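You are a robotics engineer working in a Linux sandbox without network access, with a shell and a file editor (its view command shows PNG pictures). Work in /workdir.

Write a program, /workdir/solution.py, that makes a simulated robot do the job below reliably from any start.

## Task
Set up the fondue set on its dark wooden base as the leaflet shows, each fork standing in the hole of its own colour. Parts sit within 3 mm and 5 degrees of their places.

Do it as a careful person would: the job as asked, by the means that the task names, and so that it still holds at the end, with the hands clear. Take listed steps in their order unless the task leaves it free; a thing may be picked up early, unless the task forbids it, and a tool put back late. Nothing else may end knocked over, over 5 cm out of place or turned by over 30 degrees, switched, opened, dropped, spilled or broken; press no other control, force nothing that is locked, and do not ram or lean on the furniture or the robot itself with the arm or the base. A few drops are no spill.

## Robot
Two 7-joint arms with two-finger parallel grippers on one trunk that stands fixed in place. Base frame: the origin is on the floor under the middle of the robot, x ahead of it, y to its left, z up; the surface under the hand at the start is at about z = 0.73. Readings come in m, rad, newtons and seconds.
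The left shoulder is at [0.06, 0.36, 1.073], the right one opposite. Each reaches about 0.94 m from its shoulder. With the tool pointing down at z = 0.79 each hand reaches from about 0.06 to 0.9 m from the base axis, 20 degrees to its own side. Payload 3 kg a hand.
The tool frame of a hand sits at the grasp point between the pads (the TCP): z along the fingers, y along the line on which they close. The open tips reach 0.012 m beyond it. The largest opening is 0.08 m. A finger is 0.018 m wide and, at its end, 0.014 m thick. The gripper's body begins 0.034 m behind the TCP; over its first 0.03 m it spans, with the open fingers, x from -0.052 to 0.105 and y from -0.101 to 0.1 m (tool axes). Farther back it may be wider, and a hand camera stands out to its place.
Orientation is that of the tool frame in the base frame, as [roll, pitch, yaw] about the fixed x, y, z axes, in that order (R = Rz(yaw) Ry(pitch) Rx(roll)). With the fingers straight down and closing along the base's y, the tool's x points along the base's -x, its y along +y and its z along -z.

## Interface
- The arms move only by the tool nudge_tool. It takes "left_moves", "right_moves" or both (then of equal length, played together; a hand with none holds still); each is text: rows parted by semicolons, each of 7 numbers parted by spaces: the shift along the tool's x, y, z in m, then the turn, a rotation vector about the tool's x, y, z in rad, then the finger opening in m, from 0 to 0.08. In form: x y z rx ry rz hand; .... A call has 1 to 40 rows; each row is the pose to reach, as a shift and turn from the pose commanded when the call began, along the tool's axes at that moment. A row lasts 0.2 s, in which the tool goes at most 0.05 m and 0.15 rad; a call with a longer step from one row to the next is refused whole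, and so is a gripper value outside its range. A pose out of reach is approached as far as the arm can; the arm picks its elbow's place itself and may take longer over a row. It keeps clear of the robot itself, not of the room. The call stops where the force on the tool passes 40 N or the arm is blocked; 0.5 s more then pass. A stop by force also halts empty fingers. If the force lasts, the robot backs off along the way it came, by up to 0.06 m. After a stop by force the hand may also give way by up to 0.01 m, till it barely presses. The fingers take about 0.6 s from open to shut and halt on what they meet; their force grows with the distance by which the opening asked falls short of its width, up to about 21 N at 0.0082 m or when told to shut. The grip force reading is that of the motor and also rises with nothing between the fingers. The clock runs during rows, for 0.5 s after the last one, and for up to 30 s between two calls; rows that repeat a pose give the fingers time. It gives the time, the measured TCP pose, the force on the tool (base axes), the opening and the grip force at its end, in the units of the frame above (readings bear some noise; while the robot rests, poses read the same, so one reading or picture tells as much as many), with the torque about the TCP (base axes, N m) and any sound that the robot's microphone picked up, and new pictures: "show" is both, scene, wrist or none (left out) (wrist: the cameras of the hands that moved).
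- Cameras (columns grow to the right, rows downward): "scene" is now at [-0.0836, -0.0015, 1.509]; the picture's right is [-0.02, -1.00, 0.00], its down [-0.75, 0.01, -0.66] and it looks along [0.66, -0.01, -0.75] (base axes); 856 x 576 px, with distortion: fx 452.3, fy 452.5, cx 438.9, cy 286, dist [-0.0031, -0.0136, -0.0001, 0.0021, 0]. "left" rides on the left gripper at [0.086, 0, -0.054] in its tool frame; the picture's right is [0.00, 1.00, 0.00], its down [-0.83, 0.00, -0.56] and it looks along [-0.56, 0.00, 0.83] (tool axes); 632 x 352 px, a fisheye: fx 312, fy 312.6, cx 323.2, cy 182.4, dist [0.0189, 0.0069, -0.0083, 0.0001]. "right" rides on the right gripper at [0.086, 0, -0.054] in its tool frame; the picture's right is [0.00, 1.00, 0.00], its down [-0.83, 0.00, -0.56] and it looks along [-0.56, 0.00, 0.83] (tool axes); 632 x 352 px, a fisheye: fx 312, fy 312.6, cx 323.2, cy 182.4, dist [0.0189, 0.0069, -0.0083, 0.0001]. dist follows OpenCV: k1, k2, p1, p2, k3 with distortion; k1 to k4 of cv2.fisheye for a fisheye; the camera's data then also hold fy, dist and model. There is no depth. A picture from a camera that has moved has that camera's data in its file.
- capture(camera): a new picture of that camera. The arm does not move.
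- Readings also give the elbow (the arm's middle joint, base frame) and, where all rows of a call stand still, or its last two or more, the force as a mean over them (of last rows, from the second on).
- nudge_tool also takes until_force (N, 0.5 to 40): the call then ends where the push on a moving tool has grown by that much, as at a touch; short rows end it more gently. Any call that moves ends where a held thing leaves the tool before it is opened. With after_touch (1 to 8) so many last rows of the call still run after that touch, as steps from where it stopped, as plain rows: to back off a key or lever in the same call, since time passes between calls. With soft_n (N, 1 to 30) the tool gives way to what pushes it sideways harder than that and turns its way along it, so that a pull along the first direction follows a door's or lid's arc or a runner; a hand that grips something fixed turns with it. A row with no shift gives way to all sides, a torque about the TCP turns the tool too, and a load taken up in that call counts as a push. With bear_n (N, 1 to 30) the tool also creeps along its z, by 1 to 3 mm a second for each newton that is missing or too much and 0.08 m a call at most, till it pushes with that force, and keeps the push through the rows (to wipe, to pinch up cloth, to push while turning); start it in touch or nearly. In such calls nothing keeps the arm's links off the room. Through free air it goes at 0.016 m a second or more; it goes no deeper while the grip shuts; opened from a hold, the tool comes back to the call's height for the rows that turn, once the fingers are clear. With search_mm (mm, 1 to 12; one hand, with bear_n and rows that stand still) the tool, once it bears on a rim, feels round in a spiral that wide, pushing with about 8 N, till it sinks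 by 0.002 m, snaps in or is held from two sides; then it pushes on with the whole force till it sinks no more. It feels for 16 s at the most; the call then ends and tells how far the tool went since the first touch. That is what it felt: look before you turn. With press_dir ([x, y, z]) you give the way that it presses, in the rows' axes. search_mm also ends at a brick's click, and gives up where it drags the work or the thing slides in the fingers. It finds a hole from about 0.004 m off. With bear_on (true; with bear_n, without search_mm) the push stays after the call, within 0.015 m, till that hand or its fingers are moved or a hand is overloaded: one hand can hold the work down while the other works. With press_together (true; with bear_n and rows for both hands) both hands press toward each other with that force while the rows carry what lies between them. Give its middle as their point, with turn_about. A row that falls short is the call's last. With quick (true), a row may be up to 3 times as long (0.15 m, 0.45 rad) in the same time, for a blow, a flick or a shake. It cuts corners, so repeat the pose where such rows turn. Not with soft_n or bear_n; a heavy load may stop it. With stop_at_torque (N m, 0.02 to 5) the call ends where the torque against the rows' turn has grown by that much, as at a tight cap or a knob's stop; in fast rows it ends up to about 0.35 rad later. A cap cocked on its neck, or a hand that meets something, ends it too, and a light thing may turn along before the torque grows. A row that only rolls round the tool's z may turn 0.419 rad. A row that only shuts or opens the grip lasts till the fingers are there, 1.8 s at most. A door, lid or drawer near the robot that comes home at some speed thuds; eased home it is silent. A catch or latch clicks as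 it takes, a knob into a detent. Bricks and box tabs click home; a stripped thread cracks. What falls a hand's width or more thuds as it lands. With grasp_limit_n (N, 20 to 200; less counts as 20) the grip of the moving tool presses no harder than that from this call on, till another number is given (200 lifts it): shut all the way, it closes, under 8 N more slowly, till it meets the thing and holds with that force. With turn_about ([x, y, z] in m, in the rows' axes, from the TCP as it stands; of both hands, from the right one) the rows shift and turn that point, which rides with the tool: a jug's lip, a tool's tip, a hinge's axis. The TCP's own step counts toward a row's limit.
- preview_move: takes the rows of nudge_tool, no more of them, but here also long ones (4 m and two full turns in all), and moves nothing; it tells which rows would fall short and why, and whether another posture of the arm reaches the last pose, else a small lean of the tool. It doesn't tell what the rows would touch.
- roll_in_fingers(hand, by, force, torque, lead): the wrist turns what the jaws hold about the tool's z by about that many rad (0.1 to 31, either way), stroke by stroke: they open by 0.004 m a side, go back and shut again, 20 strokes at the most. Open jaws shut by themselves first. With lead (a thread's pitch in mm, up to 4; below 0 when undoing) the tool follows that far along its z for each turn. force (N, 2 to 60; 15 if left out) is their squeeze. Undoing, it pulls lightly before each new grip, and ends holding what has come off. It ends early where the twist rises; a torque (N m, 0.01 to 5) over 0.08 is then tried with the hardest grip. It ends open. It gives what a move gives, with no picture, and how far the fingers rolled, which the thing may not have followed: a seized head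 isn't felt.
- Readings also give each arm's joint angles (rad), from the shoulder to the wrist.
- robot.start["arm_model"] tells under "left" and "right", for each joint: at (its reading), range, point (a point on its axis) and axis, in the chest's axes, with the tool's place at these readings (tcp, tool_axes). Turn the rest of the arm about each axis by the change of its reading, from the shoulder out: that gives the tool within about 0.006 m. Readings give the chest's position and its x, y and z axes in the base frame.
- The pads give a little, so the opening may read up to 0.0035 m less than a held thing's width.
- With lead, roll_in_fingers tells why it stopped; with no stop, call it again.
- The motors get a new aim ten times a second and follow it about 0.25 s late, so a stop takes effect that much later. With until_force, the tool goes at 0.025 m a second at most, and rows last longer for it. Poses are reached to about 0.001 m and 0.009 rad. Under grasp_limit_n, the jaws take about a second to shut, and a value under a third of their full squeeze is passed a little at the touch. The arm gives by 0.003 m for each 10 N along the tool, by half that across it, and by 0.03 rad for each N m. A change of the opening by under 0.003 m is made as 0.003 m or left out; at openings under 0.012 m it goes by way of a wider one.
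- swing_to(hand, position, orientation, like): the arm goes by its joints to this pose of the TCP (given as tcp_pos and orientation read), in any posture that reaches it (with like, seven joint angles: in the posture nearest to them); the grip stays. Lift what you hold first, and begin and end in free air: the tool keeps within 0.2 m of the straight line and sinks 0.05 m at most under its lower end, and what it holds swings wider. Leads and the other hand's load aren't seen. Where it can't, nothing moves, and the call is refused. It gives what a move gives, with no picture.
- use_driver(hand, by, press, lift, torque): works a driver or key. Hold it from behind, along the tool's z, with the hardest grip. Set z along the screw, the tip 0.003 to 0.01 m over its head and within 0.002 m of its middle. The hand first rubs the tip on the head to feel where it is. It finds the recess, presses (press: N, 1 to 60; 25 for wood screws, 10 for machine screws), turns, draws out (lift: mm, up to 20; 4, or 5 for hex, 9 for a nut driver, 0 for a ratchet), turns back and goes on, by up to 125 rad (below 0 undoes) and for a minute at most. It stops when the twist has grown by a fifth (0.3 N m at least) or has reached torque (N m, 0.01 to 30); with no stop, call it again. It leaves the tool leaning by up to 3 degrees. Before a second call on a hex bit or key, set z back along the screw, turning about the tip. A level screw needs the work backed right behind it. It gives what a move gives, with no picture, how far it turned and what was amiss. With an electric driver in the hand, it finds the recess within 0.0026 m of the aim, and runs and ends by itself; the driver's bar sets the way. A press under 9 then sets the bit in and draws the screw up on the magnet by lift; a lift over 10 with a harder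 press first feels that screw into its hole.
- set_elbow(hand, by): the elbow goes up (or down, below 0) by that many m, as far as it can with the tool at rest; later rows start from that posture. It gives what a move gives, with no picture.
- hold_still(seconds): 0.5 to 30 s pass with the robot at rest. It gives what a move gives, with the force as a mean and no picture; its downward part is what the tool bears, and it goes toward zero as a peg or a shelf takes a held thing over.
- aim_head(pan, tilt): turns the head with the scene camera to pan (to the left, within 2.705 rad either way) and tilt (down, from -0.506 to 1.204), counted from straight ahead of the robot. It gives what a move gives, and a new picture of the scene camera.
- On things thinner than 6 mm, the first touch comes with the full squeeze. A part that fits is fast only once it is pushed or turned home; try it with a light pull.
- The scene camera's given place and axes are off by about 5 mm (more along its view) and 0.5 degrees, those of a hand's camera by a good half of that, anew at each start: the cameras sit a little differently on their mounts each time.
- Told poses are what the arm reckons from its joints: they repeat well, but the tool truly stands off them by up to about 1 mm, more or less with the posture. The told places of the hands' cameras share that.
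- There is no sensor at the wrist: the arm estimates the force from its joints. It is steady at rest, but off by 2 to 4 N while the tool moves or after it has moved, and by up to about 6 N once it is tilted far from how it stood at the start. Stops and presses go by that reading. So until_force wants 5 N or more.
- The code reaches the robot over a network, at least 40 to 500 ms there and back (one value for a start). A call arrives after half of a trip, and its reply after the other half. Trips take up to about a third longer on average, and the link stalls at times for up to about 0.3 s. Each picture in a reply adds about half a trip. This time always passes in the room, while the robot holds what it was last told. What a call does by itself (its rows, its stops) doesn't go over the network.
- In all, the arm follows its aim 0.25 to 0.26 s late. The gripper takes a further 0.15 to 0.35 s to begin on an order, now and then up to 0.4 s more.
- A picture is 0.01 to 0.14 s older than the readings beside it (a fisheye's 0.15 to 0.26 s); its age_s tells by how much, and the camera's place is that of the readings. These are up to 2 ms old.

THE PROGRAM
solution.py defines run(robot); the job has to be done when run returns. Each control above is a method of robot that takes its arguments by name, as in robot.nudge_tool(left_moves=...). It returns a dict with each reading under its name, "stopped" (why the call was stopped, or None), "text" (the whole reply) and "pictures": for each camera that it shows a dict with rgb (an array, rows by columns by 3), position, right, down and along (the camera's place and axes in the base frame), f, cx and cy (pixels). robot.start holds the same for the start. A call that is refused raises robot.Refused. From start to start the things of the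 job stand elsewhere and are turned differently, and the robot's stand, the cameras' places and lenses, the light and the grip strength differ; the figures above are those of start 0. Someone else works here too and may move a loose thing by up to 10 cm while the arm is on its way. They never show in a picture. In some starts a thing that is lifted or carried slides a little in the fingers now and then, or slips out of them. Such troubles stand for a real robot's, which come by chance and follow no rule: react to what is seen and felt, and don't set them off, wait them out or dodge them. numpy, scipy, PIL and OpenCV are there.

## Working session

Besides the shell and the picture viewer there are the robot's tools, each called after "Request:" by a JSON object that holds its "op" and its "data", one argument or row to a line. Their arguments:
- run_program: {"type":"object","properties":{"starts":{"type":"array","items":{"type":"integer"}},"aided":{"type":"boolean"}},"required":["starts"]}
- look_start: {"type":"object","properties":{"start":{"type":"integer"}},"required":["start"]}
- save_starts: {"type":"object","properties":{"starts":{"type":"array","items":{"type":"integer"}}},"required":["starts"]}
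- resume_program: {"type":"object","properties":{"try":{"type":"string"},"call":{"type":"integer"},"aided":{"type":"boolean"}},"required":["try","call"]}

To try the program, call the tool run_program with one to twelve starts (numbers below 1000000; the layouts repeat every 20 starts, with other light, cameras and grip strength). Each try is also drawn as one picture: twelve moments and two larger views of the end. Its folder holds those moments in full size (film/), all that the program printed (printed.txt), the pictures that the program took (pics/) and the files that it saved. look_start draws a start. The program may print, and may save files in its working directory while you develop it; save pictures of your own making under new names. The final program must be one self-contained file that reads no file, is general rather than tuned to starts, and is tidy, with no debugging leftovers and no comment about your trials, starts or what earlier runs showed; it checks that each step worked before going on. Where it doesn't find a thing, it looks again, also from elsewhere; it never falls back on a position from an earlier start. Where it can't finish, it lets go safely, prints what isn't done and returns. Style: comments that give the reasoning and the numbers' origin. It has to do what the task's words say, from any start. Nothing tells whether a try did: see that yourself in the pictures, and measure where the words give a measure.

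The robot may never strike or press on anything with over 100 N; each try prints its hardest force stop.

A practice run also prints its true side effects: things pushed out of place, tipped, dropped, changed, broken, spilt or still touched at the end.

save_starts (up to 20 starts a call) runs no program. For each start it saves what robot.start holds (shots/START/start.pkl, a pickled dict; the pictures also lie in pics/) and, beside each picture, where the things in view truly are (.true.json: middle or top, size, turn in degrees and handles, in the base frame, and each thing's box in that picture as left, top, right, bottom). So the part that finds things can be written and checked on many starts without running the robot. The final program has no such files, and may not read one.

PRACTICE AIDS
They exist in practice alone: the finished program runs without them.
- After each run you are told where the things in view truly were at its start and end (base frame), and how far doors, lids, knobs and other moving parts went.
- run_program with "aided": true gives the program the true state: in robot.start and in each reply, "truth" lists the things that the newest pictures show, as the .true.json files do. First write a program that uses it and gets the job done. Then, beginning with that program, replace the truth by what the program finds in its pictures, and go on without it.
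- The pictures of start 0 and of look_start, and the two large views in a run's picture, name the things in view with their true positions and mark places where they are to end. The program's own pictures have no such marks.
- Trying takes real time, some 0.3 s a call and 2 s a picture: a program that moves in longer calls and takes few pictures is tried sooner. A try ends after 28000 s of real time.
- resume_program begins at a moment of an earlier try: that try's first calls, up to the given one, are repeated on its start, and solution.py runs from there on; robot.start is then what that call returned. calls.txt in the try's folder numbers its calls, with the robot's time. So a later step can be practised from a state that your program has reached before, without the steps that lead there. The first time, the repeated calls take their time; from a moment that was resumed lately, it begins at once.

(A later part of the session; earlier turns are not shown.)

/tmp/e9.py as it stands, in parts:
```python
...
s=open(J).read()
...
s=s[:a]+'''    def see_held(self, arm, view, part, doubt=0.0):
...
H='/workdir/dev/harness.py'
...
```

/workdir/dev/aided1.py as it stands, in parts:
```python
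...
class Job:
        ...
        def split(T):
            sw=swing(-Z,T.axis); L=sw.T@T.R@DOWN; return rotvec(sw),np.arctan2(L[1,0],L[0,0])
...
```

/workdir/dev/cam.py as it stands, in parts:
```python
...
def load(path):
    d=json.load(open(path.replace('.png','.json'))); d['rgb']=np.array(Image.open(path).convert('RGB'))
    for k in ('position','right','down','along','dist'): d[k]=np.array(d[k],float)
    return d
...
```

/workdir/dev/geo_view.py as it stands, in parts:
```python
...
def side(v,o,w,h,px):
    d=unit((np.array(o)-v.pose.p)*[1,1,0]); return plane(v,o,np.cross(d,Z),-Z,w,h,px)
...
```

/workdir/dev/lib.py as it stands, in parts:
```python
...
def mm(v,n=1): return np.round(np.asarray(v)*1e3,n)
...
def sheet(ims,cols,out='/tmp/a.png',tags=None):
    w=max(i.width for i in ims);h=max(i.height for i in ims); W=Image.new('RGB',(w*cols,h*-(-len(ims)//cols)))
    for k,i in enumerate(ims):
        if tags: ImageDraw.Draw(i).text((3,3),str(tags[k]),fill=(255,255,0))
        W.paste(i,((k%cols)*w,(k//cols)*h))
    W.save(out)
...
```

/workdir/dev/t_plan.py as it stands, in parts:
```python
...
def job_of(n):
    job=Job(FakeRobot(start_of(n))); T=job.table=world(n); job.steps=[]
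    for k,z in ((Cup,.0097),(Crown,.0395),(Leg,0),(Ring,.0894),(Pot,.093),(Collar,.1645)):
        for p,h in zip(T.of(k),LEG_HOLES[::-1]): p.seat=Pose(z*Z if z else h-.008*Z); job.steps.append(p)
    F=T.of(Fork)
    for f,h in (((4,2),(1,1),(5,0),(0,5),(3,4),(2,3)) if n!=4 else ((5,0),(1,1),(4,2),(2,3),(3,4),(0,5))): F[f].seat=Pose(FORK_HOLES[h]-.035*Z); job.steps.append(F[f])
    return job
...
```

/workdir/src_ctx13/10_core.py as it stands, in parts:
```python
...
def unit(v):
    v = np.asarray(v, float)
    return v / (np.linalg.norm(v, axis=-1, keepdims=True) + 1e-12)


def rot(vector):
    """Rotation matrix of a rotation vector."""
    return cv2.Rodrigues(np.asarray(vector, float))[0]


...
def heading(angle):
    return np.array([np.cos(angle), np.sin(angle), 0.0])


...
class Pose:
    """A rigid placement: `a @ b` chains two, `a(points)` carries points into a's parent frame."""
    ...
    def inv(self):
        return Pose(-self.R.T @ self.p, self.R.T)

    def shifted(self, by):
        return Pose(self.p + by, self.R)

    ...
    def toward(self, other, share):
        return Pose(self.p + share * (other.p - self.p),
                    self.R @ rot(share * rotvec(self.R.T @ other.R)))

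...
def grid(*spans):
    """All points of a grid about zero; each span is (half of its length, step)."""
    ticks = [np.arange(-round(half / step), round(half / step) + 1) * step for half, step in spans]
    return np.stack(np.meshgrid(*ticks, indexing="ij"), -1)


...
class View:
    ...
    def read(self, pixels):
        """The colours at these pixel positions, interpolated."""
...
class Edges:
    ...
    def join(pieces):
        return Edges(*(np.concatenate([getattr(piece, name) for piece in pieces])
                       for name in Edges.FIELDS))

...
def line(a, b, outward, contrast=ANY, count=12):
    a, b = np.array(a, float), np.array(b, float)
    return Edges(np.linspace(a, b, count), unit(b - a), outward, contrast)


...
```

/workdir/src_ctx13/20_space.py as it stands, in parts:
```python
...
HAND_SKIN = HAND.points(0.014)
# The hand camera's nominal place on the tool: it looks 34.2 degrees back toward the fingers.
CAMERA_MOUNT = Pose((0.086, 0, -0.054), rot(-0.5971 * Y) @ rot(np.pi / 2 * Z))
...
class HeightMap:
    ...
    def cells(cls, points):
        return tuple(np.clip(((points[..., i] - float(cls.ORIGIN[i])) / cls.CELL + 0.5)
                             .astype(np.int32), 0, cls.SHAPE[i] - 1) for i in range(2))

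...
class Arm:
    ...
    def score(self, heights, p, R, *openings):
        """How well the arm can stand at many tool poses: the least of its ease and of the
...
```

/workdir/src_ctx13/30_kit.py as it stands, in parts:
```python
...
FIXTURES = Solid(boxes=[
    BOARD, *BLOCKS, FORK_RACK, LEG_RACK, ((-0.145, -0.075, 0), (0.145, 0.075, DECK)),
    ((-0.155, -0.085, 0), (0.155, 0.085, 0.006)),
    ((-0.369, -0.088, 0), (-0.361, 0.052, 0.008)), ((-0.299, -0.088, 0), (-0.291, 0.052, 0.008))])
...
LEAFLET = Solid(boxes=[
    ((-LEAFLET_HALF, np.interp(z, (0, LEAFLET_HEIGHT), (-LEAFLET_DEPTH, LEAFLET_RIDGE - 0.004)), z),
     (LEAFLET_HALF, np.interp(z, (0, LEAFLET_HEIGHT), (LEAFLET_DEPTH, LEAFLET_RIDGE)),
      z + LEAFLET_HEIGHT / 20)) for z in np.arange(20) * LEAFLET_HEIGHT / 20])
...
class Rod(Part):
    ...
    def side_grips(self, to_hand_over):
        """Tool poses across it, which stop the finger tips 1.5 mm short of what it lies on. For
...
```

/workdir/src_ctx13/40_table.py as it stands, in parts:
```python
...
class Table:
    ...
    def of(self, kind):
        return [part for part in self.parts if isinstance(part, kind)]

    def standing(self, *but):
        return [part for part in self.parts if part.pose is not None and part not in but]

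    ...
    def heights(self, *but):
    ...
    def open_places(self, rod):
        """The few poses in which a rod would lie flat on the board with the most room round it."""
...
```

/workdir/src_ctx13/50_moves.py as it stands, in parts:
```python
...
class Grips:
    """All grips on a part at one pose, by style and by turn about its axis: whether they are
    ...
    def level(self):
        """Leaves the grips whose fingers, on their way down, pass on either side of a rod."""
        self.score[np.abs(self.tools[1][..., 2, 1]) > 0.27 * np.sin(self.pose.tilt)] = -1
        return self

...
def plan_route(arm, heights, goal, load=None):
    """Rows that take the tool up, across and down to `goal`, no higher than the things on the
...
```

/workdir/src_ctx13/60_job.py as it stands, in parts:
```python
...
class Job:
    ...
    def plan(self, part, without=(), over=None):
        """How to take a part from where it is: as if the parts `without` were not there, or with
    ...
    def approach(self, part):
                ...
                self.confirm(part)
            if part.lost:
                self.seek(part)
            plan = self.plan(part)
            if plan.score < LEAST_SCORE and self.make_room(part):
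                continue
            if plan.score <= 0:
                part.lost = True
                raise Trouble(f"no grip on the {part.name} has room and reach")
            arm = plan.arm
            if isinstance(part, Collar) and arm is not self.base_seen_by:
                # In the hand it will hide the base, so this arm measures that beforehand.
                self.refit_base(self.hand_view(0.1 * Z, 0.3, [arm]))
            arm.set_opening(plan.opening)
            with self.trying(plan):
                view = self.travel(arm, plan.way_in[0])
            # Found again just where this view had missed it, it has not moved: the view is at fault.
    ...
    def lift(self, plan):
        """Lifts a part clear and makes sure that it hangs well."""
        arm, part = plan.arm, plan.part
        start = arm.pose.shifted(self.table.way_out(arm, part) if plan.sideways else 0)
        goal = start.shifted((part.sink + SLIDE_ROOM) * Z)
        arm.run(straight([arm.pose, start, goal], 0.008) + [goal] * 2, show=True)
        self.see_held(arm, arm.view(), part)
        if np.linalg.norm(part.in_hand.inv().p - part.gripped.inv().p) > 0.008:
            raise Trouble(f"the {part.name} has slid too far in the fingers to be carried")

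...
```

```bash
cd /workdir; cat dev/t_topple.py; echo ------; cat dev/t_dead.py; echo -----; cat dev/lib.py; echo ----; cat dev/ed.py; python -c "import mujoco" ; python -c "import pybullet"
```

```text
import sys; args=sys.argv[1:]; __name__='x'
exec(open('/workdir/dev/t_plan.py').read()); exec(open('/workdir/dev/st.py').read().split('\n',1)[1])
def lying_pose(foot,way,tilt):
    R=upright((0,0,0),np.arctan2(way[1],way[0])+np.pi/2).R@rot(tilt*X); return Pose(foot,R)
def sample(rng,n=None):
    """a job whose next fork has toppled from a point of its route"""
    n=int(rng.integers(20)) if n is None else n; job=job_of(n); T=job.table; k=8+int(rng.choice(6,p=[.25,.25,.23,.09,.09,.09]))
    for p in job.steps[:k]: p.pose=p.seat
    f=job.steps[k]; pl=job.plan(f); arm=pl.arm; old=arm.pose; ih=pl.tool.inv()@pl.source; f.pose=None; arm.pose=pl.tool.shifted(.065*Z); arm.width=.008
    P=np.array([(r@ih).p for r in plan_route(arm,T.heights(),pl.target.shifted(.065*Z)@ih.inv(),ih(f.skin))]); arm.pose=old; arm.width=.08
    floor=T.heights(*T.of((Fork,Ring,Pot,Collar,Leg,Cup,Crown)))
    solid=KDTree(np.concatenate([(T.base@p.pose)(p.surface) for p in T.standing(f)]+[(T.base@T.leaflet)(LEAFLET_SURFACE)]))
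    big=KDTree(np.concatenate([(T.base@p.pose)(p.surface) for p in T.of((Pot,Collar))]+[(T.base@T.leaflet)(LEAFLET_SURFACE)]))
    while True:
        foot=P[rng.integers(len(P))]+rng.normal(size=3)*.02; foot[2]=floor.heights[floor.cells(foot[None])][0]+.004; way=heading(rng.random()*6.283)
        hit=next((t for t in np.radians(np.arange(0,85,1.5)) if big.query(lying_pose(foot,way,t)(f.skin),distance_upper_bound=.002)[0].min()<1),None)
        if hit is not None:
            radial=unit((T.base.p-foot)*(1,1,0)); near_pot=np.linalg.norm(T.base.inv()(lying_pose(foot,way,hit)(.194*Z))[:2])<.13
            if hit>.08 and hit<np.radians(45) and (not near_pot or radial@way>.97): pose=lying_pose(foot,way,hit-.03); break
            if rng.random()<.5: continue
        place=foot+.044*way+.001*Z; pose=resting(floor,f,place,way,place+Z*.4+.001*X)
        if solid.query(pose(f.surface))[0].min()>.001 and pose.tilt>.5: break
    f.pose=T.base.inv()@pose; f.fallen=f.askew=f.located=True
    return n,k,job,f
if 'run' in args:
  rng=np.random.default_rng(int(args[0])); count={}; bad=[]
  for trial in range(int(args[1])):
    n,k,job,f=sample(rng); T=job.table; t0=time.time(); pl=job.plan(f)
    kind='none' if pl.score<=0 else 'hand' if pl.to_hand_over else 'lay' if pl.sideways else 'direct'
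    if kind=='none':
        near=sorted((q for q in T.of(Fork) if q is not f),key=lambda q:np.linalg.norm(q.pose.p-f.pose.p))[:3]
        if job.plan(f,near).score>.3: kind='room'
    under=T.heights(f).gap((T.base@f.pose)(f.skin))<-.03
    kind+='+under'*bool(under); count[kind]=count.get(kind,0)+1
    if kind!='hand' or pl.score<.3: print(n,k,kind,'%.2f'%pl.score,mm(f.pose.p,0),mm(f.pose(f.height*Z),0),'tilt %.0f z %.0f'%(np.degrees(f.pose.tilt),1e3*(pl.source.inv()@pl.tool).p[2]),'%.0fs'%(time.time()-t0),flush=True)
    if kind!='hand': bad.append((n,k,kind,f.pose.p,f.pose.R))
  print(count); pickle.dump(bad,open('/tmp/bad%s.pkl'%args[0],'wb'))
------
exec(open('/workdir/dev/lib.py').read())
C=calls_of(sys.argv[1]); aim={s:pose_of(C[0][2],s) for s in('left','right')}; last=dict(aim)
print(C[5][2]['right_orientation'],C[5][2]['right_joint angles'],C[5][2]['right_tcp_pos'])
for i,(n,k,r) in enumerate(C[:int(sys.argv[2])]):
    for s in aim:
        if s+'_moves' in k:
            x=np.array(k[s+'_moves'].split(';')[-1].split(),float); old=aim[s]; aim[s]=aim[s].stepped(x); m=pose_of(r,s)
            if r['stopped']: aim[s]=m
            print(i,s[0],'cmd',mm(aim[s].p-old.p),mm(rotvec(aim[s].R@old.R.T),0),'moved',mm(m.p-last[s].p),mm(rotvec(m.R@last[s].R.T),0),'meas-aim',mm(m.p-aim[s].p),mm(rotvec(m.R@aim[s].R.T),0),'STOP' if r['stopped'] else ''); last[s]=m
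-----
import pickle,sys,glob,json,time
from PIL import Image,ImageDraw
for f in sorted(glob.glob('/workdir/src/*.py')): exec(compile(open(f).read(),f,'exec'))
CUP,CROWN,LEG,RING,POT,COLLAR,FORK=Cup(),Crown(),Leg(),Ring(),Pot(),Collar(),Fork()
np.set_printoptions(suppress=True,linewidth=200)
def mm(v,n=1): return np.round(np.asarray(v)*1e3,n)
def matched(v,outline,pose,reach=2):
    e,n,_=edges_in_sight(v,outline,pose); P=v.project(pose(e.points)); f,w=match_edges(v,P,n,e.contrast,reach); return e,P,n,f,w
def overlay(v,items,size=600,pad=12,box=None):
    M=[matched(v,o,p) for o,p in items]; U=np.concatenate([m[1] for m in M]) if M else []
    if box is None:
        lo,hi=(U.min(0)-pad,U.max(0)+pad) if len(U) else (np.zeros(2),np.array(v.rgb.shape[1::-1])); c=(lo+hi)/2; h=(hi-lo).max()/2; box=[int(c[0]-h),int(c[1]-h),int(c[0]-h)+int(2*h),int(c[1]-h)+int(2*h)]
    k=size/(box[2]-box[0]); im=Image.fromarray(v.rgb.astype(np.uint8)).crop(box).resize((size,int(k*(box[3]-box[1]))),Image.BICUBIC); D=ImageDraw.Draw(im)
    r=1.3 if k>1.5 else .6
    for e,P,n,f,w in M:
        for u,o in zip(P,(w>0.3)&(np.abs(np.sum((f-P)*n,1))<1)): x,y=(u+.5-box[:2])*k; D.ellipse((x-r,y-r,x+r,y+r),fill=(0,255,0) if o else (255,0,255))
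    return im.rotate(180) if v.fisheye else im
def sheet(ims,cols,out='/tmp/a.png',tags=None):
    w=max(i.width for i in ims);h=max(i.height for i in ims); W=Image.new('RGB',(w*cols,h*-(-len(ims)//cols)))
    for k,i in enumerate(ims):
        if tags: ImageDraw.Draw(i).text((3,3),str(tags[k]),fill=(255,255,0))
        W.paste(i,((k%cols)*w,(k//cols)*h))
    W.save(out)
class FakeRobot:
    def __init__(s,start): s.start=start; s.Refused=KeyError
def start_of(n): return pickle.load(open(f'/workdir/shots/{n}/start.pkl','rb'))
def truth_of(n):
    T=[]
    for c in ['scene','left','right']:
        for t in json.load(open(f'/workdir/shots/{n}/pics/000_{c}.true.json'))['things']:
            if not any(u['name']==t['name'] and u['centre']==t['centre'] for u in T): T.append(t)
    return T
NAMES={'burner cup':CUP,'burner crown':CROWN,'stand leg':LEG,'pot ring':RING,'cheese pot':POT,'splash collar':COLLAR,'fondue fork':FORK}
def piece_fit(obs,kind,fixed=()):
    """obs: (view,pose). Joint fit of a radial and axial offset per outline piece, poses free."""
    rows=[];n=len(kind.edges(Z)); J=[];r=[];W=[];cnt=np.zeros(n)
    for oi,(v,pose) in enumerate(obs):
        eye=pose.inv()(v.pose.p)
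        for pi,pc in enumerate(kind.edges(eye)):
            pc=pc.only(~kind.hides(pc.points,eye)); e,P,nn,f,w=matched(v,lambda _:pc,pose,3)
            if not len(P): continue
            d=np.sum((f-P)*nn,1); j=np.zeros((len(P),2*n+6*len(obs))); s=lambda q:np.sum((v.project(q)-P)*nn,1)/1e-5
            j[:,2*pi]=s(pose(e.points+1e-5*unit(e.outward*[1,1,0]))); j[:,2*pi+1]=s(pose(e.points+1e-5*Z))
            for a in range(6): j[:,2*n+6*oi+a]=s(pose.stepped(1e-5*np.eye(6)[a])(e.points))
            J.append(j);r.append(d);W.append(w);cnt[pi]+=len(d); rows+= [pi]*len(d)
    J=np.concatenate(J);r=np.concatenate(r);W=np.concatenate(W);rows=np.array(rows); x=np.zeros(J.shape[1])
    sg=np.r_[np.full(2*n,.002),np.tile([.003,.003,.003,.05,.05,.05],len(obs))]; sg[list(fixed)]=1e-6
    for sc in (2,1.5,1,.7,.5,.5):
        w=W/(1+((r-J@x)/sc)**2)**2; x=np.linalg.solve(J.T@(w[:,None]*J)+np.diag(sg**-2.),J.T@(w*r))
    for pi in range(n): m=rows==pi; print('   piece',pi,'out %+.2f z %+.2f'%tuple(x[2*pi:2*pi+2]*1e3),'n',m.sum(),'sup %.2f'%np.mean(W[m]*(np.abs(r-J@x)[m]<1)),'mad %.2f'%np.median(np.abs(r-J@x)[m]))
def true_base(n):
    T=truth_of(n%20)+truth_of(n%20+20); b=[t for t in T if t['name']=='pot ring'][0]
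    return upright([*b['centre'][:2],0.739],np.radians(b['yaw']))@Pose([0.33,0.018,0])
def true_things(n):
    T=[]
    for t in truth_of(n%20)+truth_of(n%20+20):
        if not any(u['name']==t['name'] and np.linalg.norm(np.subtract(u['centre'],t['centre']))<.01 for u in T): T.append(t)
    return T
def calls_of(run):
    out=[]
    for n in sorted(glob.glob(f'/workdir/runs/{run}/calls_*.pkl')):
        f=open(n,'rb')
        while True:
            try: out.append(pickle.load(f))
            except EOFError: break
    for c in out:
        for p in c[2]['pictures'].values(): p['rgb']=cv2.imdecode(np.frombuffer(p['rgb'],np.uint8),-1)
    return out
def fits_of(run):
    out=[];f=open(glob.glob(f'/workdir/runs/{run}/fits.pkl')[0],'rb')
    while True:
        try: out.append(pickle.load(f))
        except EOFError: return out
def pose_of(r,s): return Pose(r[s+'_tcp_pos'],Rotation.from_euler('xyz',r[s+'_orientation']).as_matrix())
def view_of(C,f):
    r=C[f['call']][2]; cam=Pose(*f['cam']); pic=min((p for k,p in r['pictures'].items()),key=lambda p:np.linalg.norm(p['position']-cam.p)); v=View(pic,f.get('cast',1)); v.pose=cam
    v.screens=[(Pose(p,R),Solid(t,b)) for p,R,t,b in f['screens']]; return v
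KINDS={k.name:k for k in NAMES.values()}
def part_of(f):
    k=type(KINDS[f['name']])()
    if f.get('tint') is not None: k.tint=f['tint']
    k.askew=f.get('askew',False); k.lost=f.get('lost',False); k.pose=None if f.get('held') else Pose(); k.gripped=Pose(R=f.get('gR'))
    return k
def outline_of(f): return base_marks if f['name']=='base' else part_of(f).outline
def guess_of(f): return Guess(Pose(*f['guess']),f['sigma'],Pose(*f['frame']))
----
def sub(path,a,b,count=1):
    s=open(path).read(); assert a in s,(path,a[:60]); open(path,'w').write(s.replace(a,b,count))
def cut(path,a,b,new):
    s=open(path).read(); i=s.index(a); j=s.index(b,i) if b else len(s); open(path,'w').write(s[:i]+new+s[j:])
C,S,K,T,M,J=['/workdir/src/%s.py'%n for n in ('10_core','20_space','30_kit','40_table','50_moves','60_job')]Traceback (most recent call last):
  File "<string>", line 1, in <module>
    import pybullet
ModuleNotFoundError: No module named 'pybullet'
```

```bash
cd /workdir; python -c "import mujoco; print(mujoco.__version__)"; cat dev/t_plan.py; timeout 500 python dev/t_topple.py 1 60 run
```

```text
3.10.0
exec(open('/workdir/dev/lib.py').read())
def world(n):
    B=true_base(n); T=Table(B,B@upright([-.2,.327,-.009],np.pi))
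    for t in true_things(n):
        k=NAMES.get(t['name'])
        if k and k.circles:
            R=rot(np.radians(t['yaw'])*Z)
            if t['tilt']>3: R=rot(B.R[:,0]*np.radians(t['tilt'])*(-1 if B.inv()(t['centre'])[1]>0.1 else 1))@R
            T.parts.append(type(k)(B.inv()@Pose(np.array(t['centre'])-R[:,2]*k.height/2,R)))
    T.parts+=[Leg(Pose(p)) for p in LEG_SLOTS]+[Fork(Pose(p)) for p in FORK_SLOTS]
    return T
def job_of(n):
    job=Job(FakeRobot(start_of(n))); T=job.table=world(n); job.steps=[]
    for k,z in ((Cup,.0097),(Crown,.0395),(Leg,0),(Ring,.0894),(Pot,.093),(Collar,.1645)):
        for p,h in zip(T.of(k),LEG_HOLES[::-1]): p.seat=Pose(z*Z if z else h-.008*Z); job.steps.append(p)
    F=T.of(Fork)
    for f,h in (((4,2),(1,1),(5,0),(0,5),(3,4),(2,3)) if n!=4 else ((5,0),(1,1),(4,2),(2,3),(3,4),(0,5))): F[f].seat=Pose(FORK_HOLES[h]-.035*Z); job.steps.append(F[f])
    return job
if __name__=='__main__':
  for n in eval(sys.argv[1]):
    job=job_of(n); T=job.table; out=[]; t0=time.time()
    for part in job.steps:
        for again in range(3):
            pl=job.plan(part)
            if pl.score<=0: out.append(part.name+' NONE'); part.pose=part.seat; break
            part.pose=T.base.inv()@pl.target; done=np.linalg.norm(part.pose.p-part.seat.p)<.001
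            out.append('%s%s%s%.1f'%(part.name[:2],'' if done else '*',pl.arm.side[0].upper(),pl.score))
            if done: break
    print(n,' '.join(out),'%.0fs'%(time.time()-t0),flush=True)Traceback (most recent call last):
  File "/workdir/dev/t_topple.py", line 28, in <module>
    n,k,job,f=sample(rng); T=job.table; t0=time.time(); pl=job.plan(f)
              ~~~~~~^^^^^
  File "/workdir/dev/t_topple.py", line 22, in sample
    if solid.query(pose(f.surface))[0].min()>.001 and pose.tilt>.5: break
                   ~~~~^^^^^^^^^^^
TypeError: 'list' object is not callable
```

```bash
cd /workdir; cat > dev/sim.py <<'EOF'
# My own rough rigid-body model of the scene (sizes from src/30_kit.py), to get likely resting poses.
import sys; args=sys.argv[1:]; __name__='x'
exec(open('/workdir/dev/t_plan.py').read()); exec(open('/workdir/dev/st.py').read().split('\n',1)[1])
import mujoco
def _v(a): return ' '.join('%.6f'%x for x in np.ravel(a))
def _q(R): return np.roll(Rotation.from_matrix(R).as_quat(),1)
def gbox(lo,hi,ex=''): lo,hi=np.array(lo),np.array(hi); return f'<geom type="box" pos="{_v((lo+hi)/2)}" size="{_v((hi-lo)/2)}" {ex}/>'
def geoms(s):
    out=[gbox(*b) for b in s.boxes]
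    if isinstance(s,Fork):
        return f'<geom type="cylinder" size=".0052 .044" pos="0 0 .044" density="1200"/><geom type="capsule" size=".002" fromto="0 0 .088 0 0 .165" density="7800"/>'+''.join(f'<geom type="capsule" size=".0012" fromto="{k*.003} 0 .175 {k*.003} 0 .193" density="7800"/><geom type="capsule" size=".0012" fromto="0 0 .165 {k*.003} 0 .175" density="7800"/>' for k in (1,-1))
    for r0,r1,z0,z1 in s.tubes:
        if r0==0: out.append(f'<geom type="cylinder" size="{r1} {(z1-z0)/2}" pos="0 0 {(z0+z1)/2}"/>')
        else:
            for a in np.arange(24)*np.pi/12: out.append(f'<geom type="box" size="{(r1-r0)/2} {r1*np.tan(np.pi/24)} {(z1-z0)/2}" pos="{_v((r0+r1)/2*heading(a)+(z0+z1)/2*Z)}" euler="0 0 {a}"/>')
    return ''.join(out)
def body(s,pose,ex=''): return f'<body pos="{_v(pose.p)}" quat="{_v(_q(pose.R))}">{ex}{geoms(s)}</body>'
def scene(T,part,pose,extra='',mu=.6):
    """world frame"""
    fixed=body(FIXTURES,T.base)+body(LEAFLET,T.base@T.leaflet)+''.join(body(p,T.base@p.pose) for p in T.standing(part))
    m=mujoco.MjModel.from_xml_string(f'<mujoco><compiler angle="radian"/><option timestep=".001" cone="elliptic" integrator="implicitfast"/><default><geom condim="6" friction="{mu} .003 .0002" solref=".004 1"/></default><worldbody><geom type="plane" size="2 2 1" pos="0 0 .73"/>{body(part,pose,"<freejoint/>")}{fixed}{extra}</worldbody></mujoco>')
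    return m,mujoco.MjData(m)
def pose_in(d): return Pose(d.qpos[:3].copy(),Rotation.from_quat(np.roll(d.qpos[3:7],-1)).as_matrix())
def settle(m,d,t=4):
    for i in range(int(t/.1)):
        mujoco.mj_step(m,d,100)
        if i>8 and np.abs(d.qvel).max()<.003: break
    return pose_in(d)
def fall(rng,kind='fork',n=None):
    n=int(rng.integers(20)) if n is None else n; job=job_of(n); T=job.table
    k=8+int(rng.integers(6)) if kind=='fork' else 2+int(rng.integers(3)) if kind=='leg' else dict(cup=0,crown=1,ring=5,pot=6,collar=7)[kind]
    for p in job.steps[:k]: p.pose=p.seat
    f=job.steps[k]; pl=job.plan(f)
    if pl.score<=0: return fall(rng,kind)
    arm=pl.arm; old=arm.pose; ih=pl.tool.inv()@pl.source; f.pose=None; up=(f.sink+.03)*Z; arm.pose=pl.tool.shifted(up); arm.width=.008
    P=[r@ih for r in [arm.pose]+plan_route(arm,T.heights(),pl.target.shifted(up)@ih.inv(),ih(f.skin)-.015*arm.pose.R[2])]; arm.pose=old; arm.width=.08
    i=rng.integers(len(P)-1); pose=P[i].toward(P[i+1],rng.random()).shifted(-.015*Z); pose.R=rot(rng.normal(size=3)*.02)@pose.R
    m,d=scene(T,f,pose); d.qvel[:3]=(P[i+1].p-P[i].p)/.2; pose=settle(m,d)
    f.pose=T.base.inv()@pose; f.fallen=f.askew=f.located=isinstance(f,Rod)
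    return n,k,job,f
def restore(n,k,p,R):
    job=job_of(n)
    for q in job.steps[:k]: q.pose=q.seat
    f=job.steps[k]; f.pose=Pose(p,R); f.fallen=f.askew=f.located=isinstance(f,Rod); return job,f
def classify(job,f):
    T=job.table; pl=job.plan(f)
    kind='none' if pl.score<=0 else 'hand' if pl.to_hand_over else 'lay' if pl.sideways else 'direct'
    if kind=='none':
        near=sorted((q for q in T.of(Fork) if q is not f),key=lambda q:np.linalg.norm(q.pose.p-f.pose.p))[:3]
        if job.plan(f,near).score>.3: kind='room'
    return kind,pl
if 'run' in args:
  rng=np.random.default_rng(int(args[0])); count={}; all_=[]
  for trial in range(int(args[1])):
    n,k,job,f=fall(rng,args[2]); T=job.table; t0=time.time(); kind,pl=classify(job,f)
    count[kind]=count.get(kind,0)+1
    if kind=='none': print(trial,n,k,kind,'%.2f'%pl.score,mm(f.pose.p,0),mm(f.pose(f.height*Z),0),'tilt %.0f'%(np.degrees(f.pose.tilt)),'%.0fs'%(time.time()-t0),flush=True)
    all_.append((n,k,kind,f.pose.p,f.pose.R))
  print(count); pickle.dump(all_,open('/workdir/dev/fall_%s_%s.pkl'%(args[2],args[0]),'wb'))
EOF
export OMP_NUM_THREADS=1 OPENBLAS_NUM_THREADS=1; (timeout 560 python dev/sim.py 1 90 fork run > /tmp/o1 2>&1 &  timeout 560 python dev/sim.py 2 70 leg run > /tmp/o2 2>&1; wait); cat /tmp/o1 /tmp/o2
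```

```text
21 1 8 none -1.00 [ 51. 286.   9.] [-46. 118.   1.] tilt 92 8s
24 2 13 none -1.00 [77. 46. 33.] [  48. -145.   16.] tilt 95 8s
28 16 8 none -1.00 [-95.  61.  31.] [ -97. -132.   18.] tilt 94 9s
40 0 13 none -1.00 [86. 58. 31.] [  34. -128.   18.] tilt 94 9s
50 0 11 none -1.00 [118. -55.  57.] [  12. -205.   -8.] tilt 109 9s
53 13 10 none -1.00 [-18. 182.   9.] [166. 120.   1.] tilt 92 8s
62 19 9 none -1.00 [157. 230.  -0.] [-37. 223.  -8.] tilt 92 8s
65 9 11 none -1.00 [ 230. -138.   -0.] [  36. -146.   -8.] tilt 92 8s
67 3 10 none -1.00 [  4. 210.   7.] [-186.  171.    3.] tilt 91 8s
70 5 11 none -1.00 [119. -55.  57.] [   6. -199.   -8.] tilt 109 8s
71 5 12 none -1.00 [119. -11.  56.] [   2. -152.   -8.] tilt 109 8s
81 2 11 none -1.00 [131. -39.  61.] [ -17. -144.   -8.] tilt 111 8s
84 7 9 none -1.00 [-59.  16.  50.] [ -81. -168.   -5.] tilt 107 7s
88 5 8 none -1.00 [-31. 226.   6.] [-222.  189.    4.] tilt 91 7s
{'hand': 69, 'room': 2, 'direct': 1, 'none': 14, 'lay': 4}
1 5 4 none -5.69 [-99. 146.   7.] [-39.  84.  10.] tilt 88 4s
4 13 4 none -6.98 [-2. 62. 27.] [73. 18. 27.] tilt 90 4s
5 15 4 none -4.55 [-139.  122.    7.] [-59.  89.   7.] tilt 90 4s
6 9 4 none -5.10 [-16. 219.   8.] [ 69. 232.  -3.] tilt 97 4s
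9 6 3 none -7.94 [-58.   6.  27.] [-24. -74.  27.] tilt 90 4s
11 11 3 none -1.78 [-95. 118.   3.] [-102.   43.   47.] tilt 60 4s
13 9 4 none -6.47 [-18.  71.  27.] [64. 41. 27.] tilt 90 5s
16 10 2 none -6.37 [74.  4. 27.] [ 93. -81.  27.] tilt 90 4s
19 8 3 none -9.45 [-106.  -65.   35.] [ -65. -130.   -6.] tilt 118 5s
29 11 4 none -3.95 [-86. 147.   7.] [-33.  78.  14.] tilt 85 5s
30 2 4 none -8.14 [-80. 123.   7.] [  5. 104.   7.] tilt 90 5s
36 3 4 none -6.13 [-0. 58. 27.] [67.  3. 27.] tilt 90 4s
40 16 4 none -6.38 [10. 51. 27.] [81. -0. 27.] tilt 90 4s
44 13 3 none -5.87 [-56.   0.  27.] [-20. -79.  27.] tilt 90 4s
47 1 3 none -3.52 [-88. 128.   3.] [-94.  49.  40.] tilt 65 4s
52 0 2 none -11.02 [ 279. -380.   -2.] [ 204. -424.   -2.] tilt 90 4s
54 4 3 none -1.47 [-57.  20.  27.] [-33. -63.  27.] tilt 90 5s
56 16 3 none -11.41 [-33.  11.  27.] [-69. -68.  27.] tilt 90 4s
59 1 4 none -6.01 [-16.  70.  27.] [56. 23. 27.] tilt 90 4s
62 14 2 none -10.52 [-103. -317.   -2.] [ -23. -351.   -2.] tilt 90 4s
66 9 4 none -6.96 [-5. 64. 27.] [77. 35. 27.] tilt 90 6s
{'hand': 49, 'none': 21}
```

```bash
cd /workdir; ls dev/*.pkl; cat > dev/t_none.py <<'EOF'
exec(open('/workdir/dev/sim.py').read())
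L=[c for c in pickle.load(open(args[0],'rb')) if c[2]=='none']; ims=[]
for i,(n,k,kind,p,R) in enumerate(L):
    job,f=restore(n,k,p,R); T=job.table; H=T.heights(f)
    g=grid((.28,.001),(.24,.001),(0,1)).reshape(561,481,3)+(0,.04,0); h=H.heights[H.cells(T.base(g))].T[::-1]
    im=cv2.applyColorMap(np.clip(np.sqrt(np.maximum(h-.728,0)/.25)*255,0,255).astype(np.uint8),cv2.COLORMAP_VIRIDIS); px=lambda q:(int(q[0]*1e3+280),int(280-q[1]*1e3))
    cv2.line(im,px(f.pose.p),px(f.pose(f.height*Z)),(0,0,255),2); cv2.line(im,px(f.pose(f.barrel[1]*Z)),px(f.pose(f.barrel[2]*Z)),(0,0,255),int(f.barrel[0]*2e3))
    cv2.arrowedLine(im,(40,440),tuple(np.int32(np.array([40,440])+35*unit(T.base.inv()(0*Z)*(1,1,0))[:2]*(1,-1))),(255,255,255),2)
    ims.append(Image.fromarray(im[...,::-1]).resize((374,320)))
sheet(ims,5,tags=list(range(len(ims))))
EOF
python dev/t_none.py dev/fall_fork_1.pkl; cp /tmp/a.png /tmp/b.png; python dev/t_none.py dev/fall_leg_2.pkl
```

```text
dev/fall_fork_1.pkl
dev/fall_leg_2.pkl
```

View /tmp/b.png

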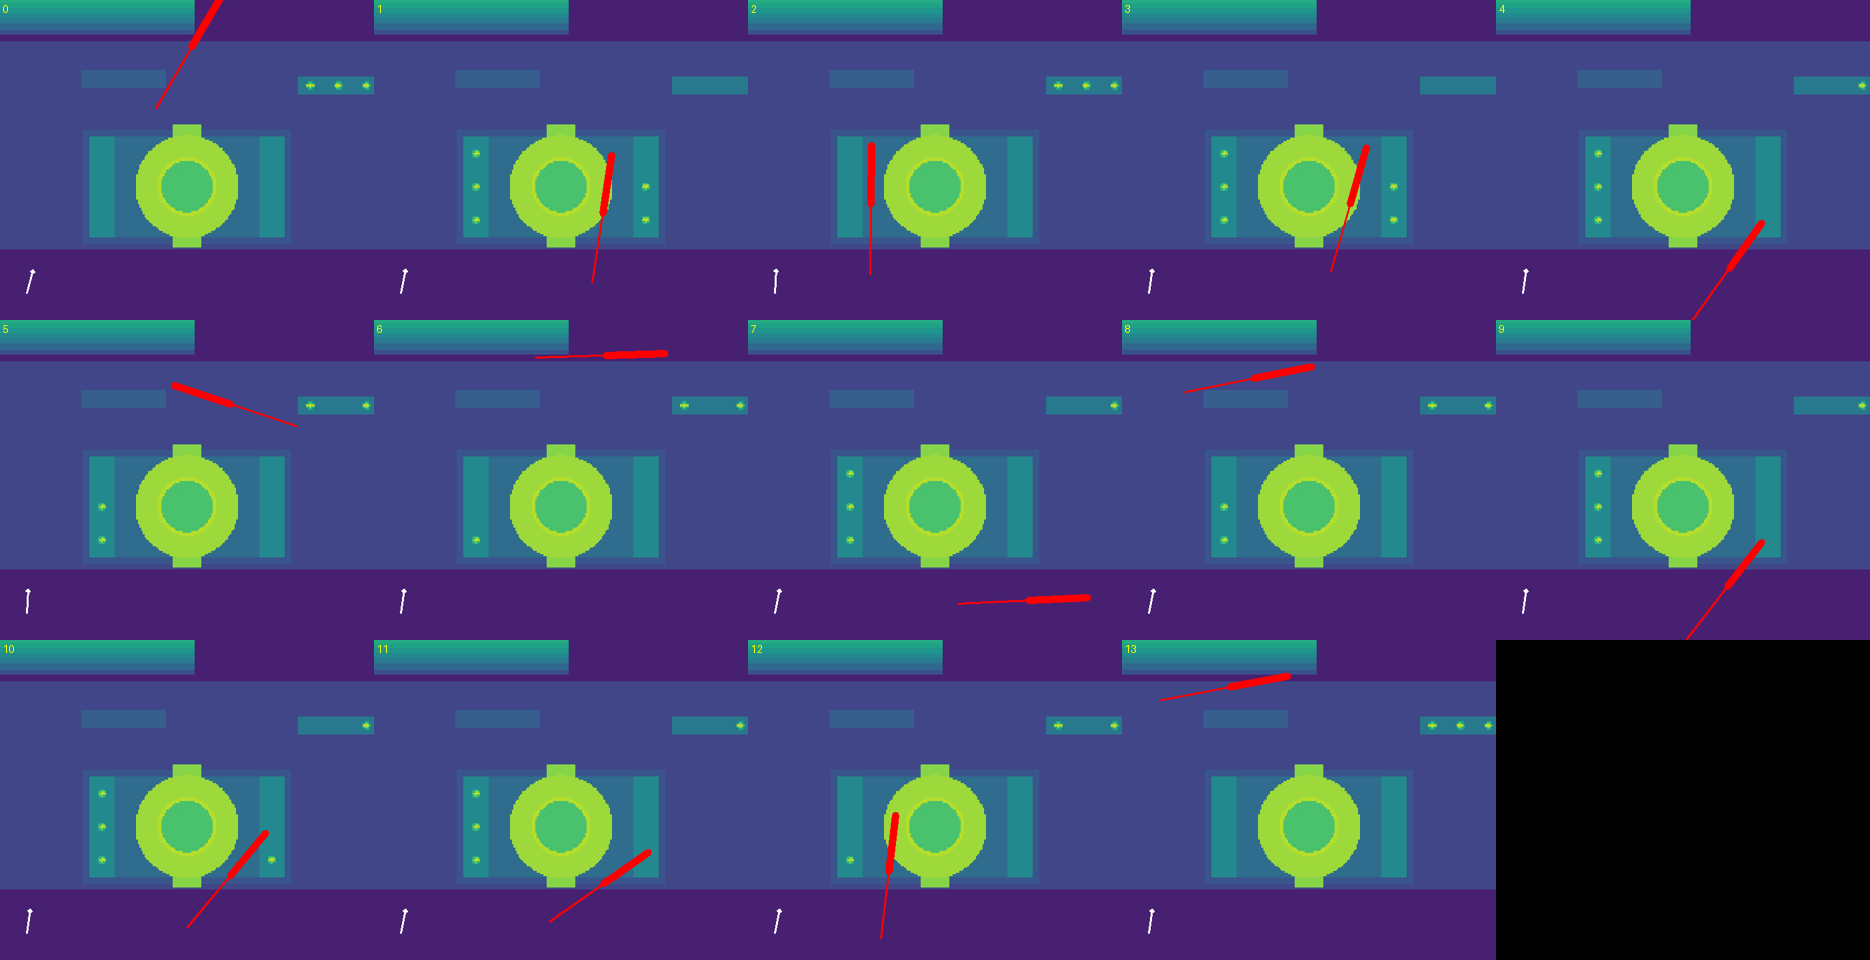

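View /tmp/a.png

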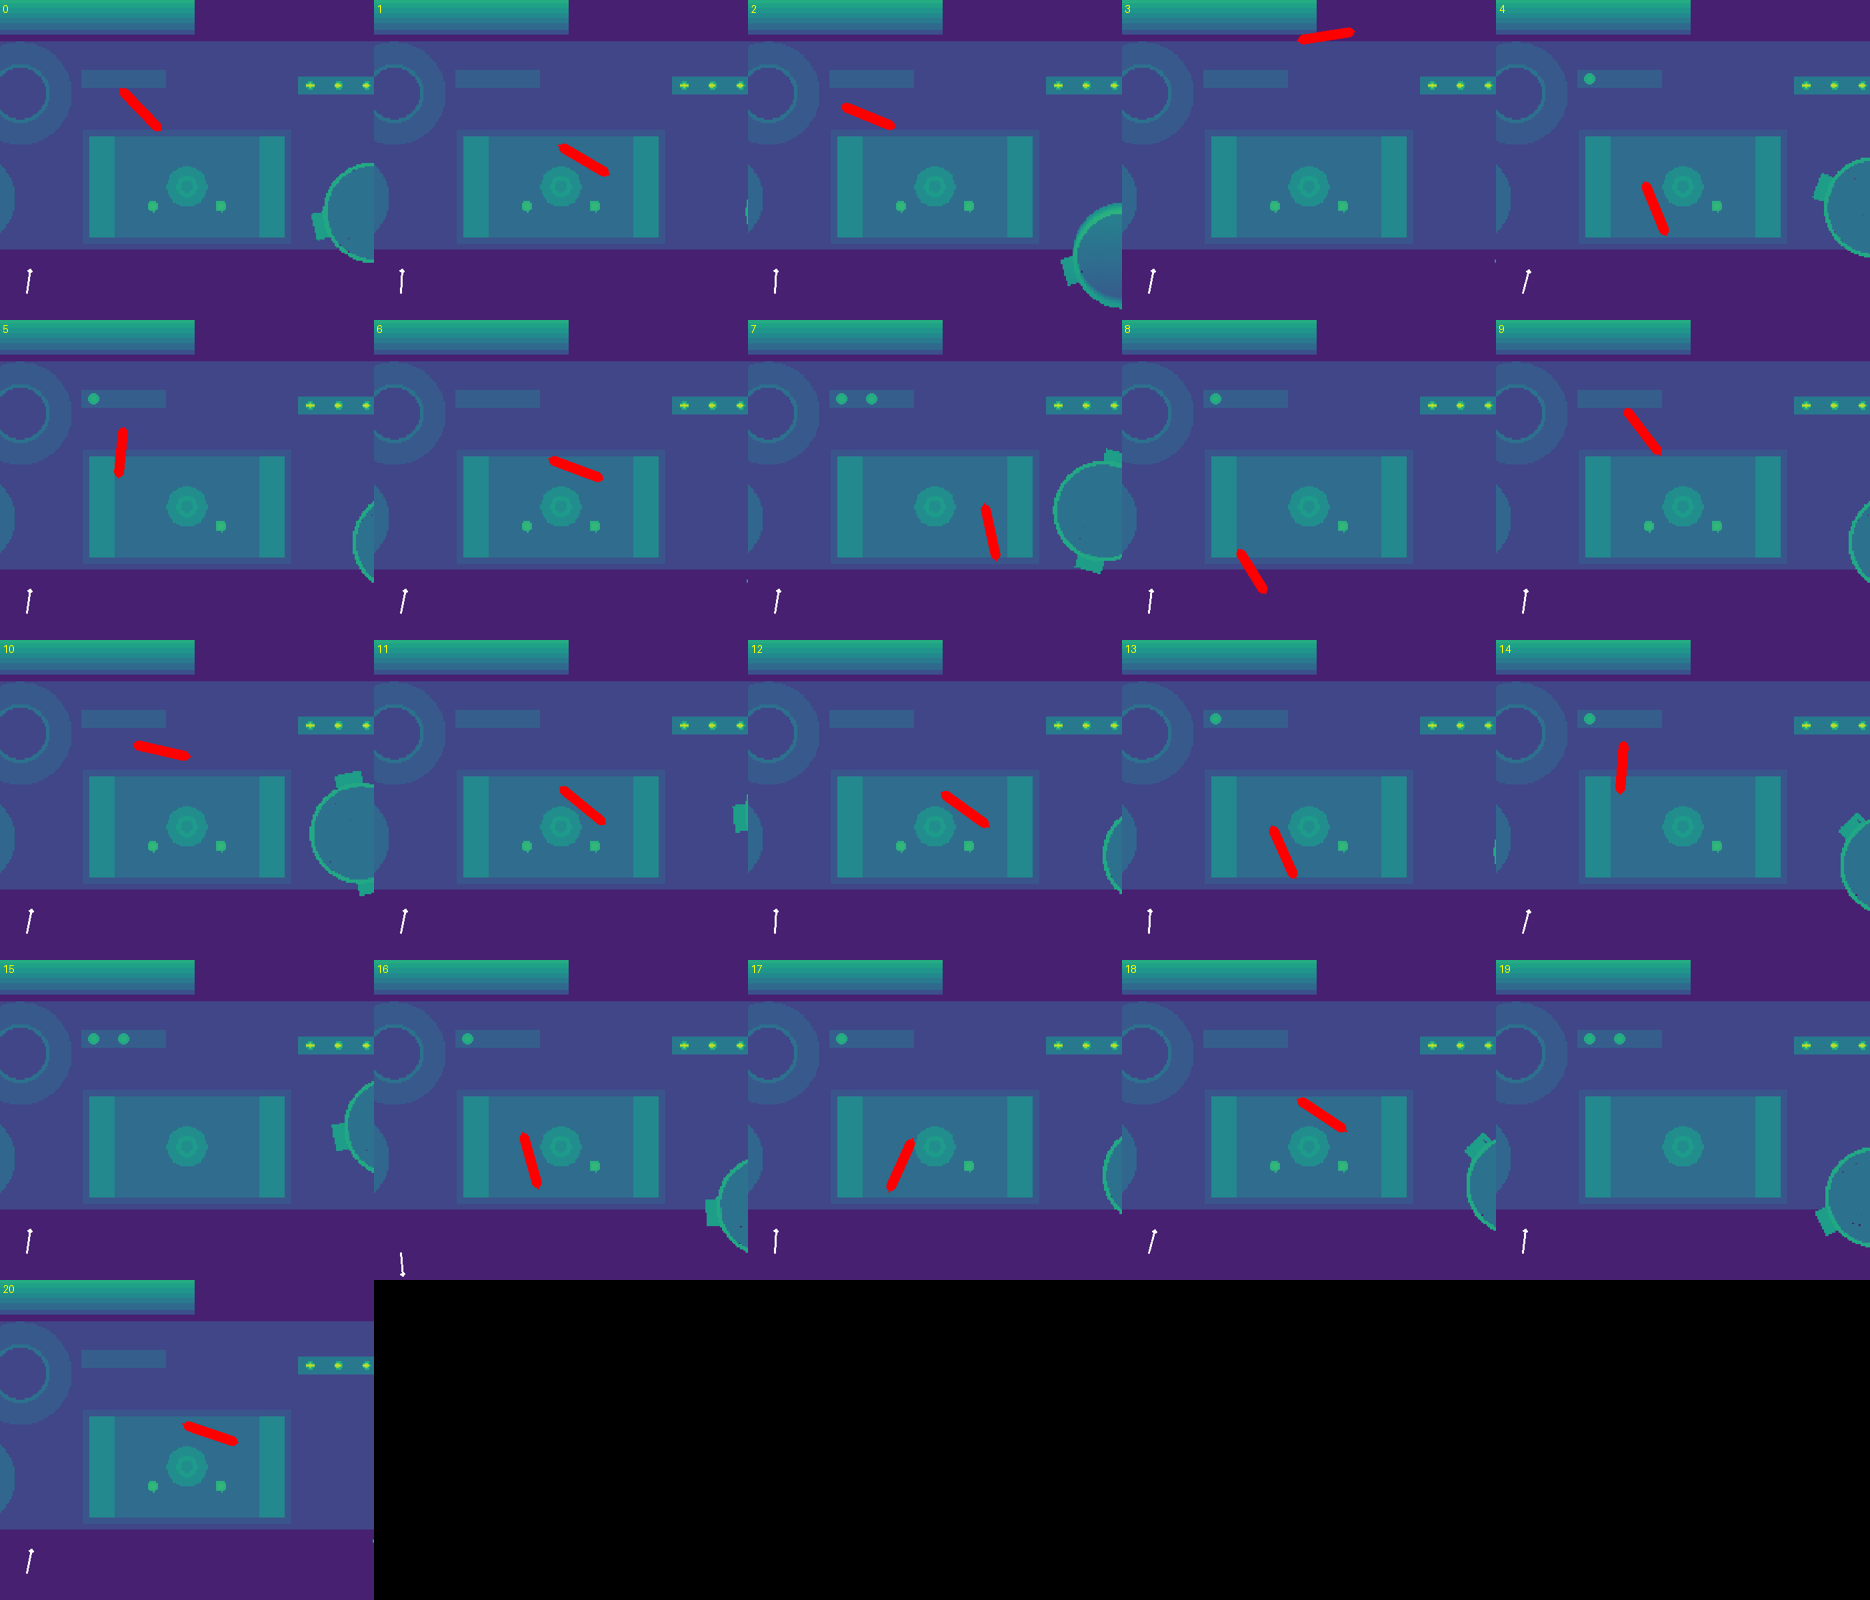

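```bash
cd /workdir; cat > dev/t_none2.py <<'EOF'
exec(open('/workdir/dev/sim.py').read())
L=[c for c in pickle.load(open(args[0],'rb')) if c[2]=='none']
for i,(n,k,kind,p,R) in enumerate(L):
    job,f=restore(n,k,p,R); T=job.table; H=T.heights(f); pose=T.base@f.pose; out=[]
    sg=f.side_grips(False)
    for arm in job.arms:
        g=Grips(arm,H,f,pose,side_grips=sg); s0=g.score.max(); g.level(); b=np.unravel_index(g.score.argmax(),g.score.shape)
        t=np.max([Grips(arm,H,f,q,side_grips=sg).score.max(1) for q in T.open_places(f)],0)
        both=np.minimum(g.score.max(1),t)
        out.append('%s any %.2f level %.2f z %.0f tgt %.2f both %.2f'%(arm.side[0],s0,g.score.max(),1e3*sg[b[0]].p[2],t[b[0]],both.max()))
    print(i,n,k,' | '.join(out),flush=True)
EOF
python dev/t_none2.py dev/fall_fork_1.pkl
```

```text
0 1 8 l any -0.00 level -0.00 z 48 tgt -2.93 both -1.52 | r any -0.00 level -0.01 z 108 tgt 1.00 both -0.01
1 2 13 l any -0.01 level -0.06 z 28 tgt 1.00 both -0.06 | r any -0.01 level -0.01 z 168 tgt 0.18 both -0.01
2 16 8 l any -0.00 level -0.00 z 48 tgt -0.14 both -0.08 | r any -0.00 level -0.00 z 108 tgt 1.00 both -0.00
3 0 13 l any -0.00 level -0.00 z 8 tgt -0.02 both -0.02 | r any -0.01 level -0.01 z 28 tgt -0.03 both -0.01
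4 0 11 l any -0.00 level -0.00 z 28 tgt 1.00 both -0.00 | r any -0.00 level -0.03 z 8 tgt 1.00 both -0.03
5 13 10 l any -0.00 level -0.01 z 108 tgt -0.00 both -0.01 | r any -0.00 level -0.00 z 148 tgt 0.94 both -0.00
6 19 9 l any -0.00 level -0.03 z 8 tgt -0.50 both -0.05 | r any -0.01 level -0.01 z 88 tgt 0.37 both -0.01
7 9 11 l any -0.01 level -0.06 z 8 tgt 0.67 both -0.06 | r any -0.00 level -0.01 z 188 tgt -0.17 both -0.11
8 3 10 l any -0.01 level -0.01 z 68 tgt -0.73 both -0.15 | r any -0.01 level -0.01 z 188 tgt 1.00 both -0.01
9 5 11 l any -0.00 level -0.00 z 88 tgt 0.33 both -0.00 | r any -0.00 level -0.00 z 48 tgt -0.04 both -0.03
10 5 12 l any -0.00 level -0.01 z 68 tgt -0.06 both -0.03 | r any -0.00 level -0.00 z 128 tgt 0.18 both -0.00
11 2 11 l any -0.00 level -0.02 z 48 tgt 0.94 both -0.02 | r any -0.01 level -0.03 z 28 tgt 0.18 both -0.03
12 7 9 l any -0.01 level -0.01 z 48 tgt -0.41 both -0.04 | r any -0.00 level -0.03 z 188 tgt 1.00 both -0.03
13 5 8 l any -0.01 level -0.02 z 28 tgt -0.01 both -0.02 | r any -0.00 level -0.00 z 168 tgt 1.00 both -0.00
```

```bash
cd /workdir; for r in runs/025_* runs/026_* runs/027_*; do echo -n "$(basename $r): "; grep -a "left the tool\|slipped out\|slid too\|does not go\|closed on\|met something\|no grip" $r/log.txt | grep -av "^   #" | sed 's/stopped in row \([0-9]*\).*/out@\1/; s/the fingers //; s/ in the fingers to be carried//; s/has room and reach//' | cut -c1-45 | uniq -c | awk '{$1=$1; printf "%s; ", $0}'; echo; done
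```

```text
025_start204: 
025_start211: 
025_start213: 
025_start214: 
025_start217: 
025_start218: 
026_start211: 1 leg: out@4; 1 fork: out@13; 1 fork: out@14; 1 fork: out@11; 
026_start218: 
026_start220: 1 fork: out@4; 1 fork: out@11; 
026_start221: 
026_start222: 
026_start223: 
026_start225: 1 leg: out@4; 
026_start226: 
026_start227: 
026_start228: 1 leg: the leg has slid too far in to be carrie; 1 fork: out@10; 
026_start229: 
026_start230: 1 cup: the cup does not go in; 2 leg: no grip on the leg; 
027_start230: 
027_start232: 
027_start235: 
027_start236: 1 crown: closed on 0.0 mm, not on the crown; 
027_start239: 1 fork: out@7; 1 cup: the cup does not go in; 
027_start240: 
027_start241: 1 fork: out@7; 
027_start242: 1 leg: the leg has slid too far in to be carrie; 1 fork: the fork does not go in; 1 fork: closed on 0.0 mm, not on the fork; 1 fork: met something on the way to the fork; 1 fork: the fork has slid too far in to be carr; 1 fork: the fork does not go in; 
027_start243: 
027_start244: 1 crown: out@5; 1 collar: out@7; 1 collar: out@10; 1 fork: out@25; 7 fork: no grip on the fork; 
027_start245: 
027_start246: 1 fork: out@19; 
```

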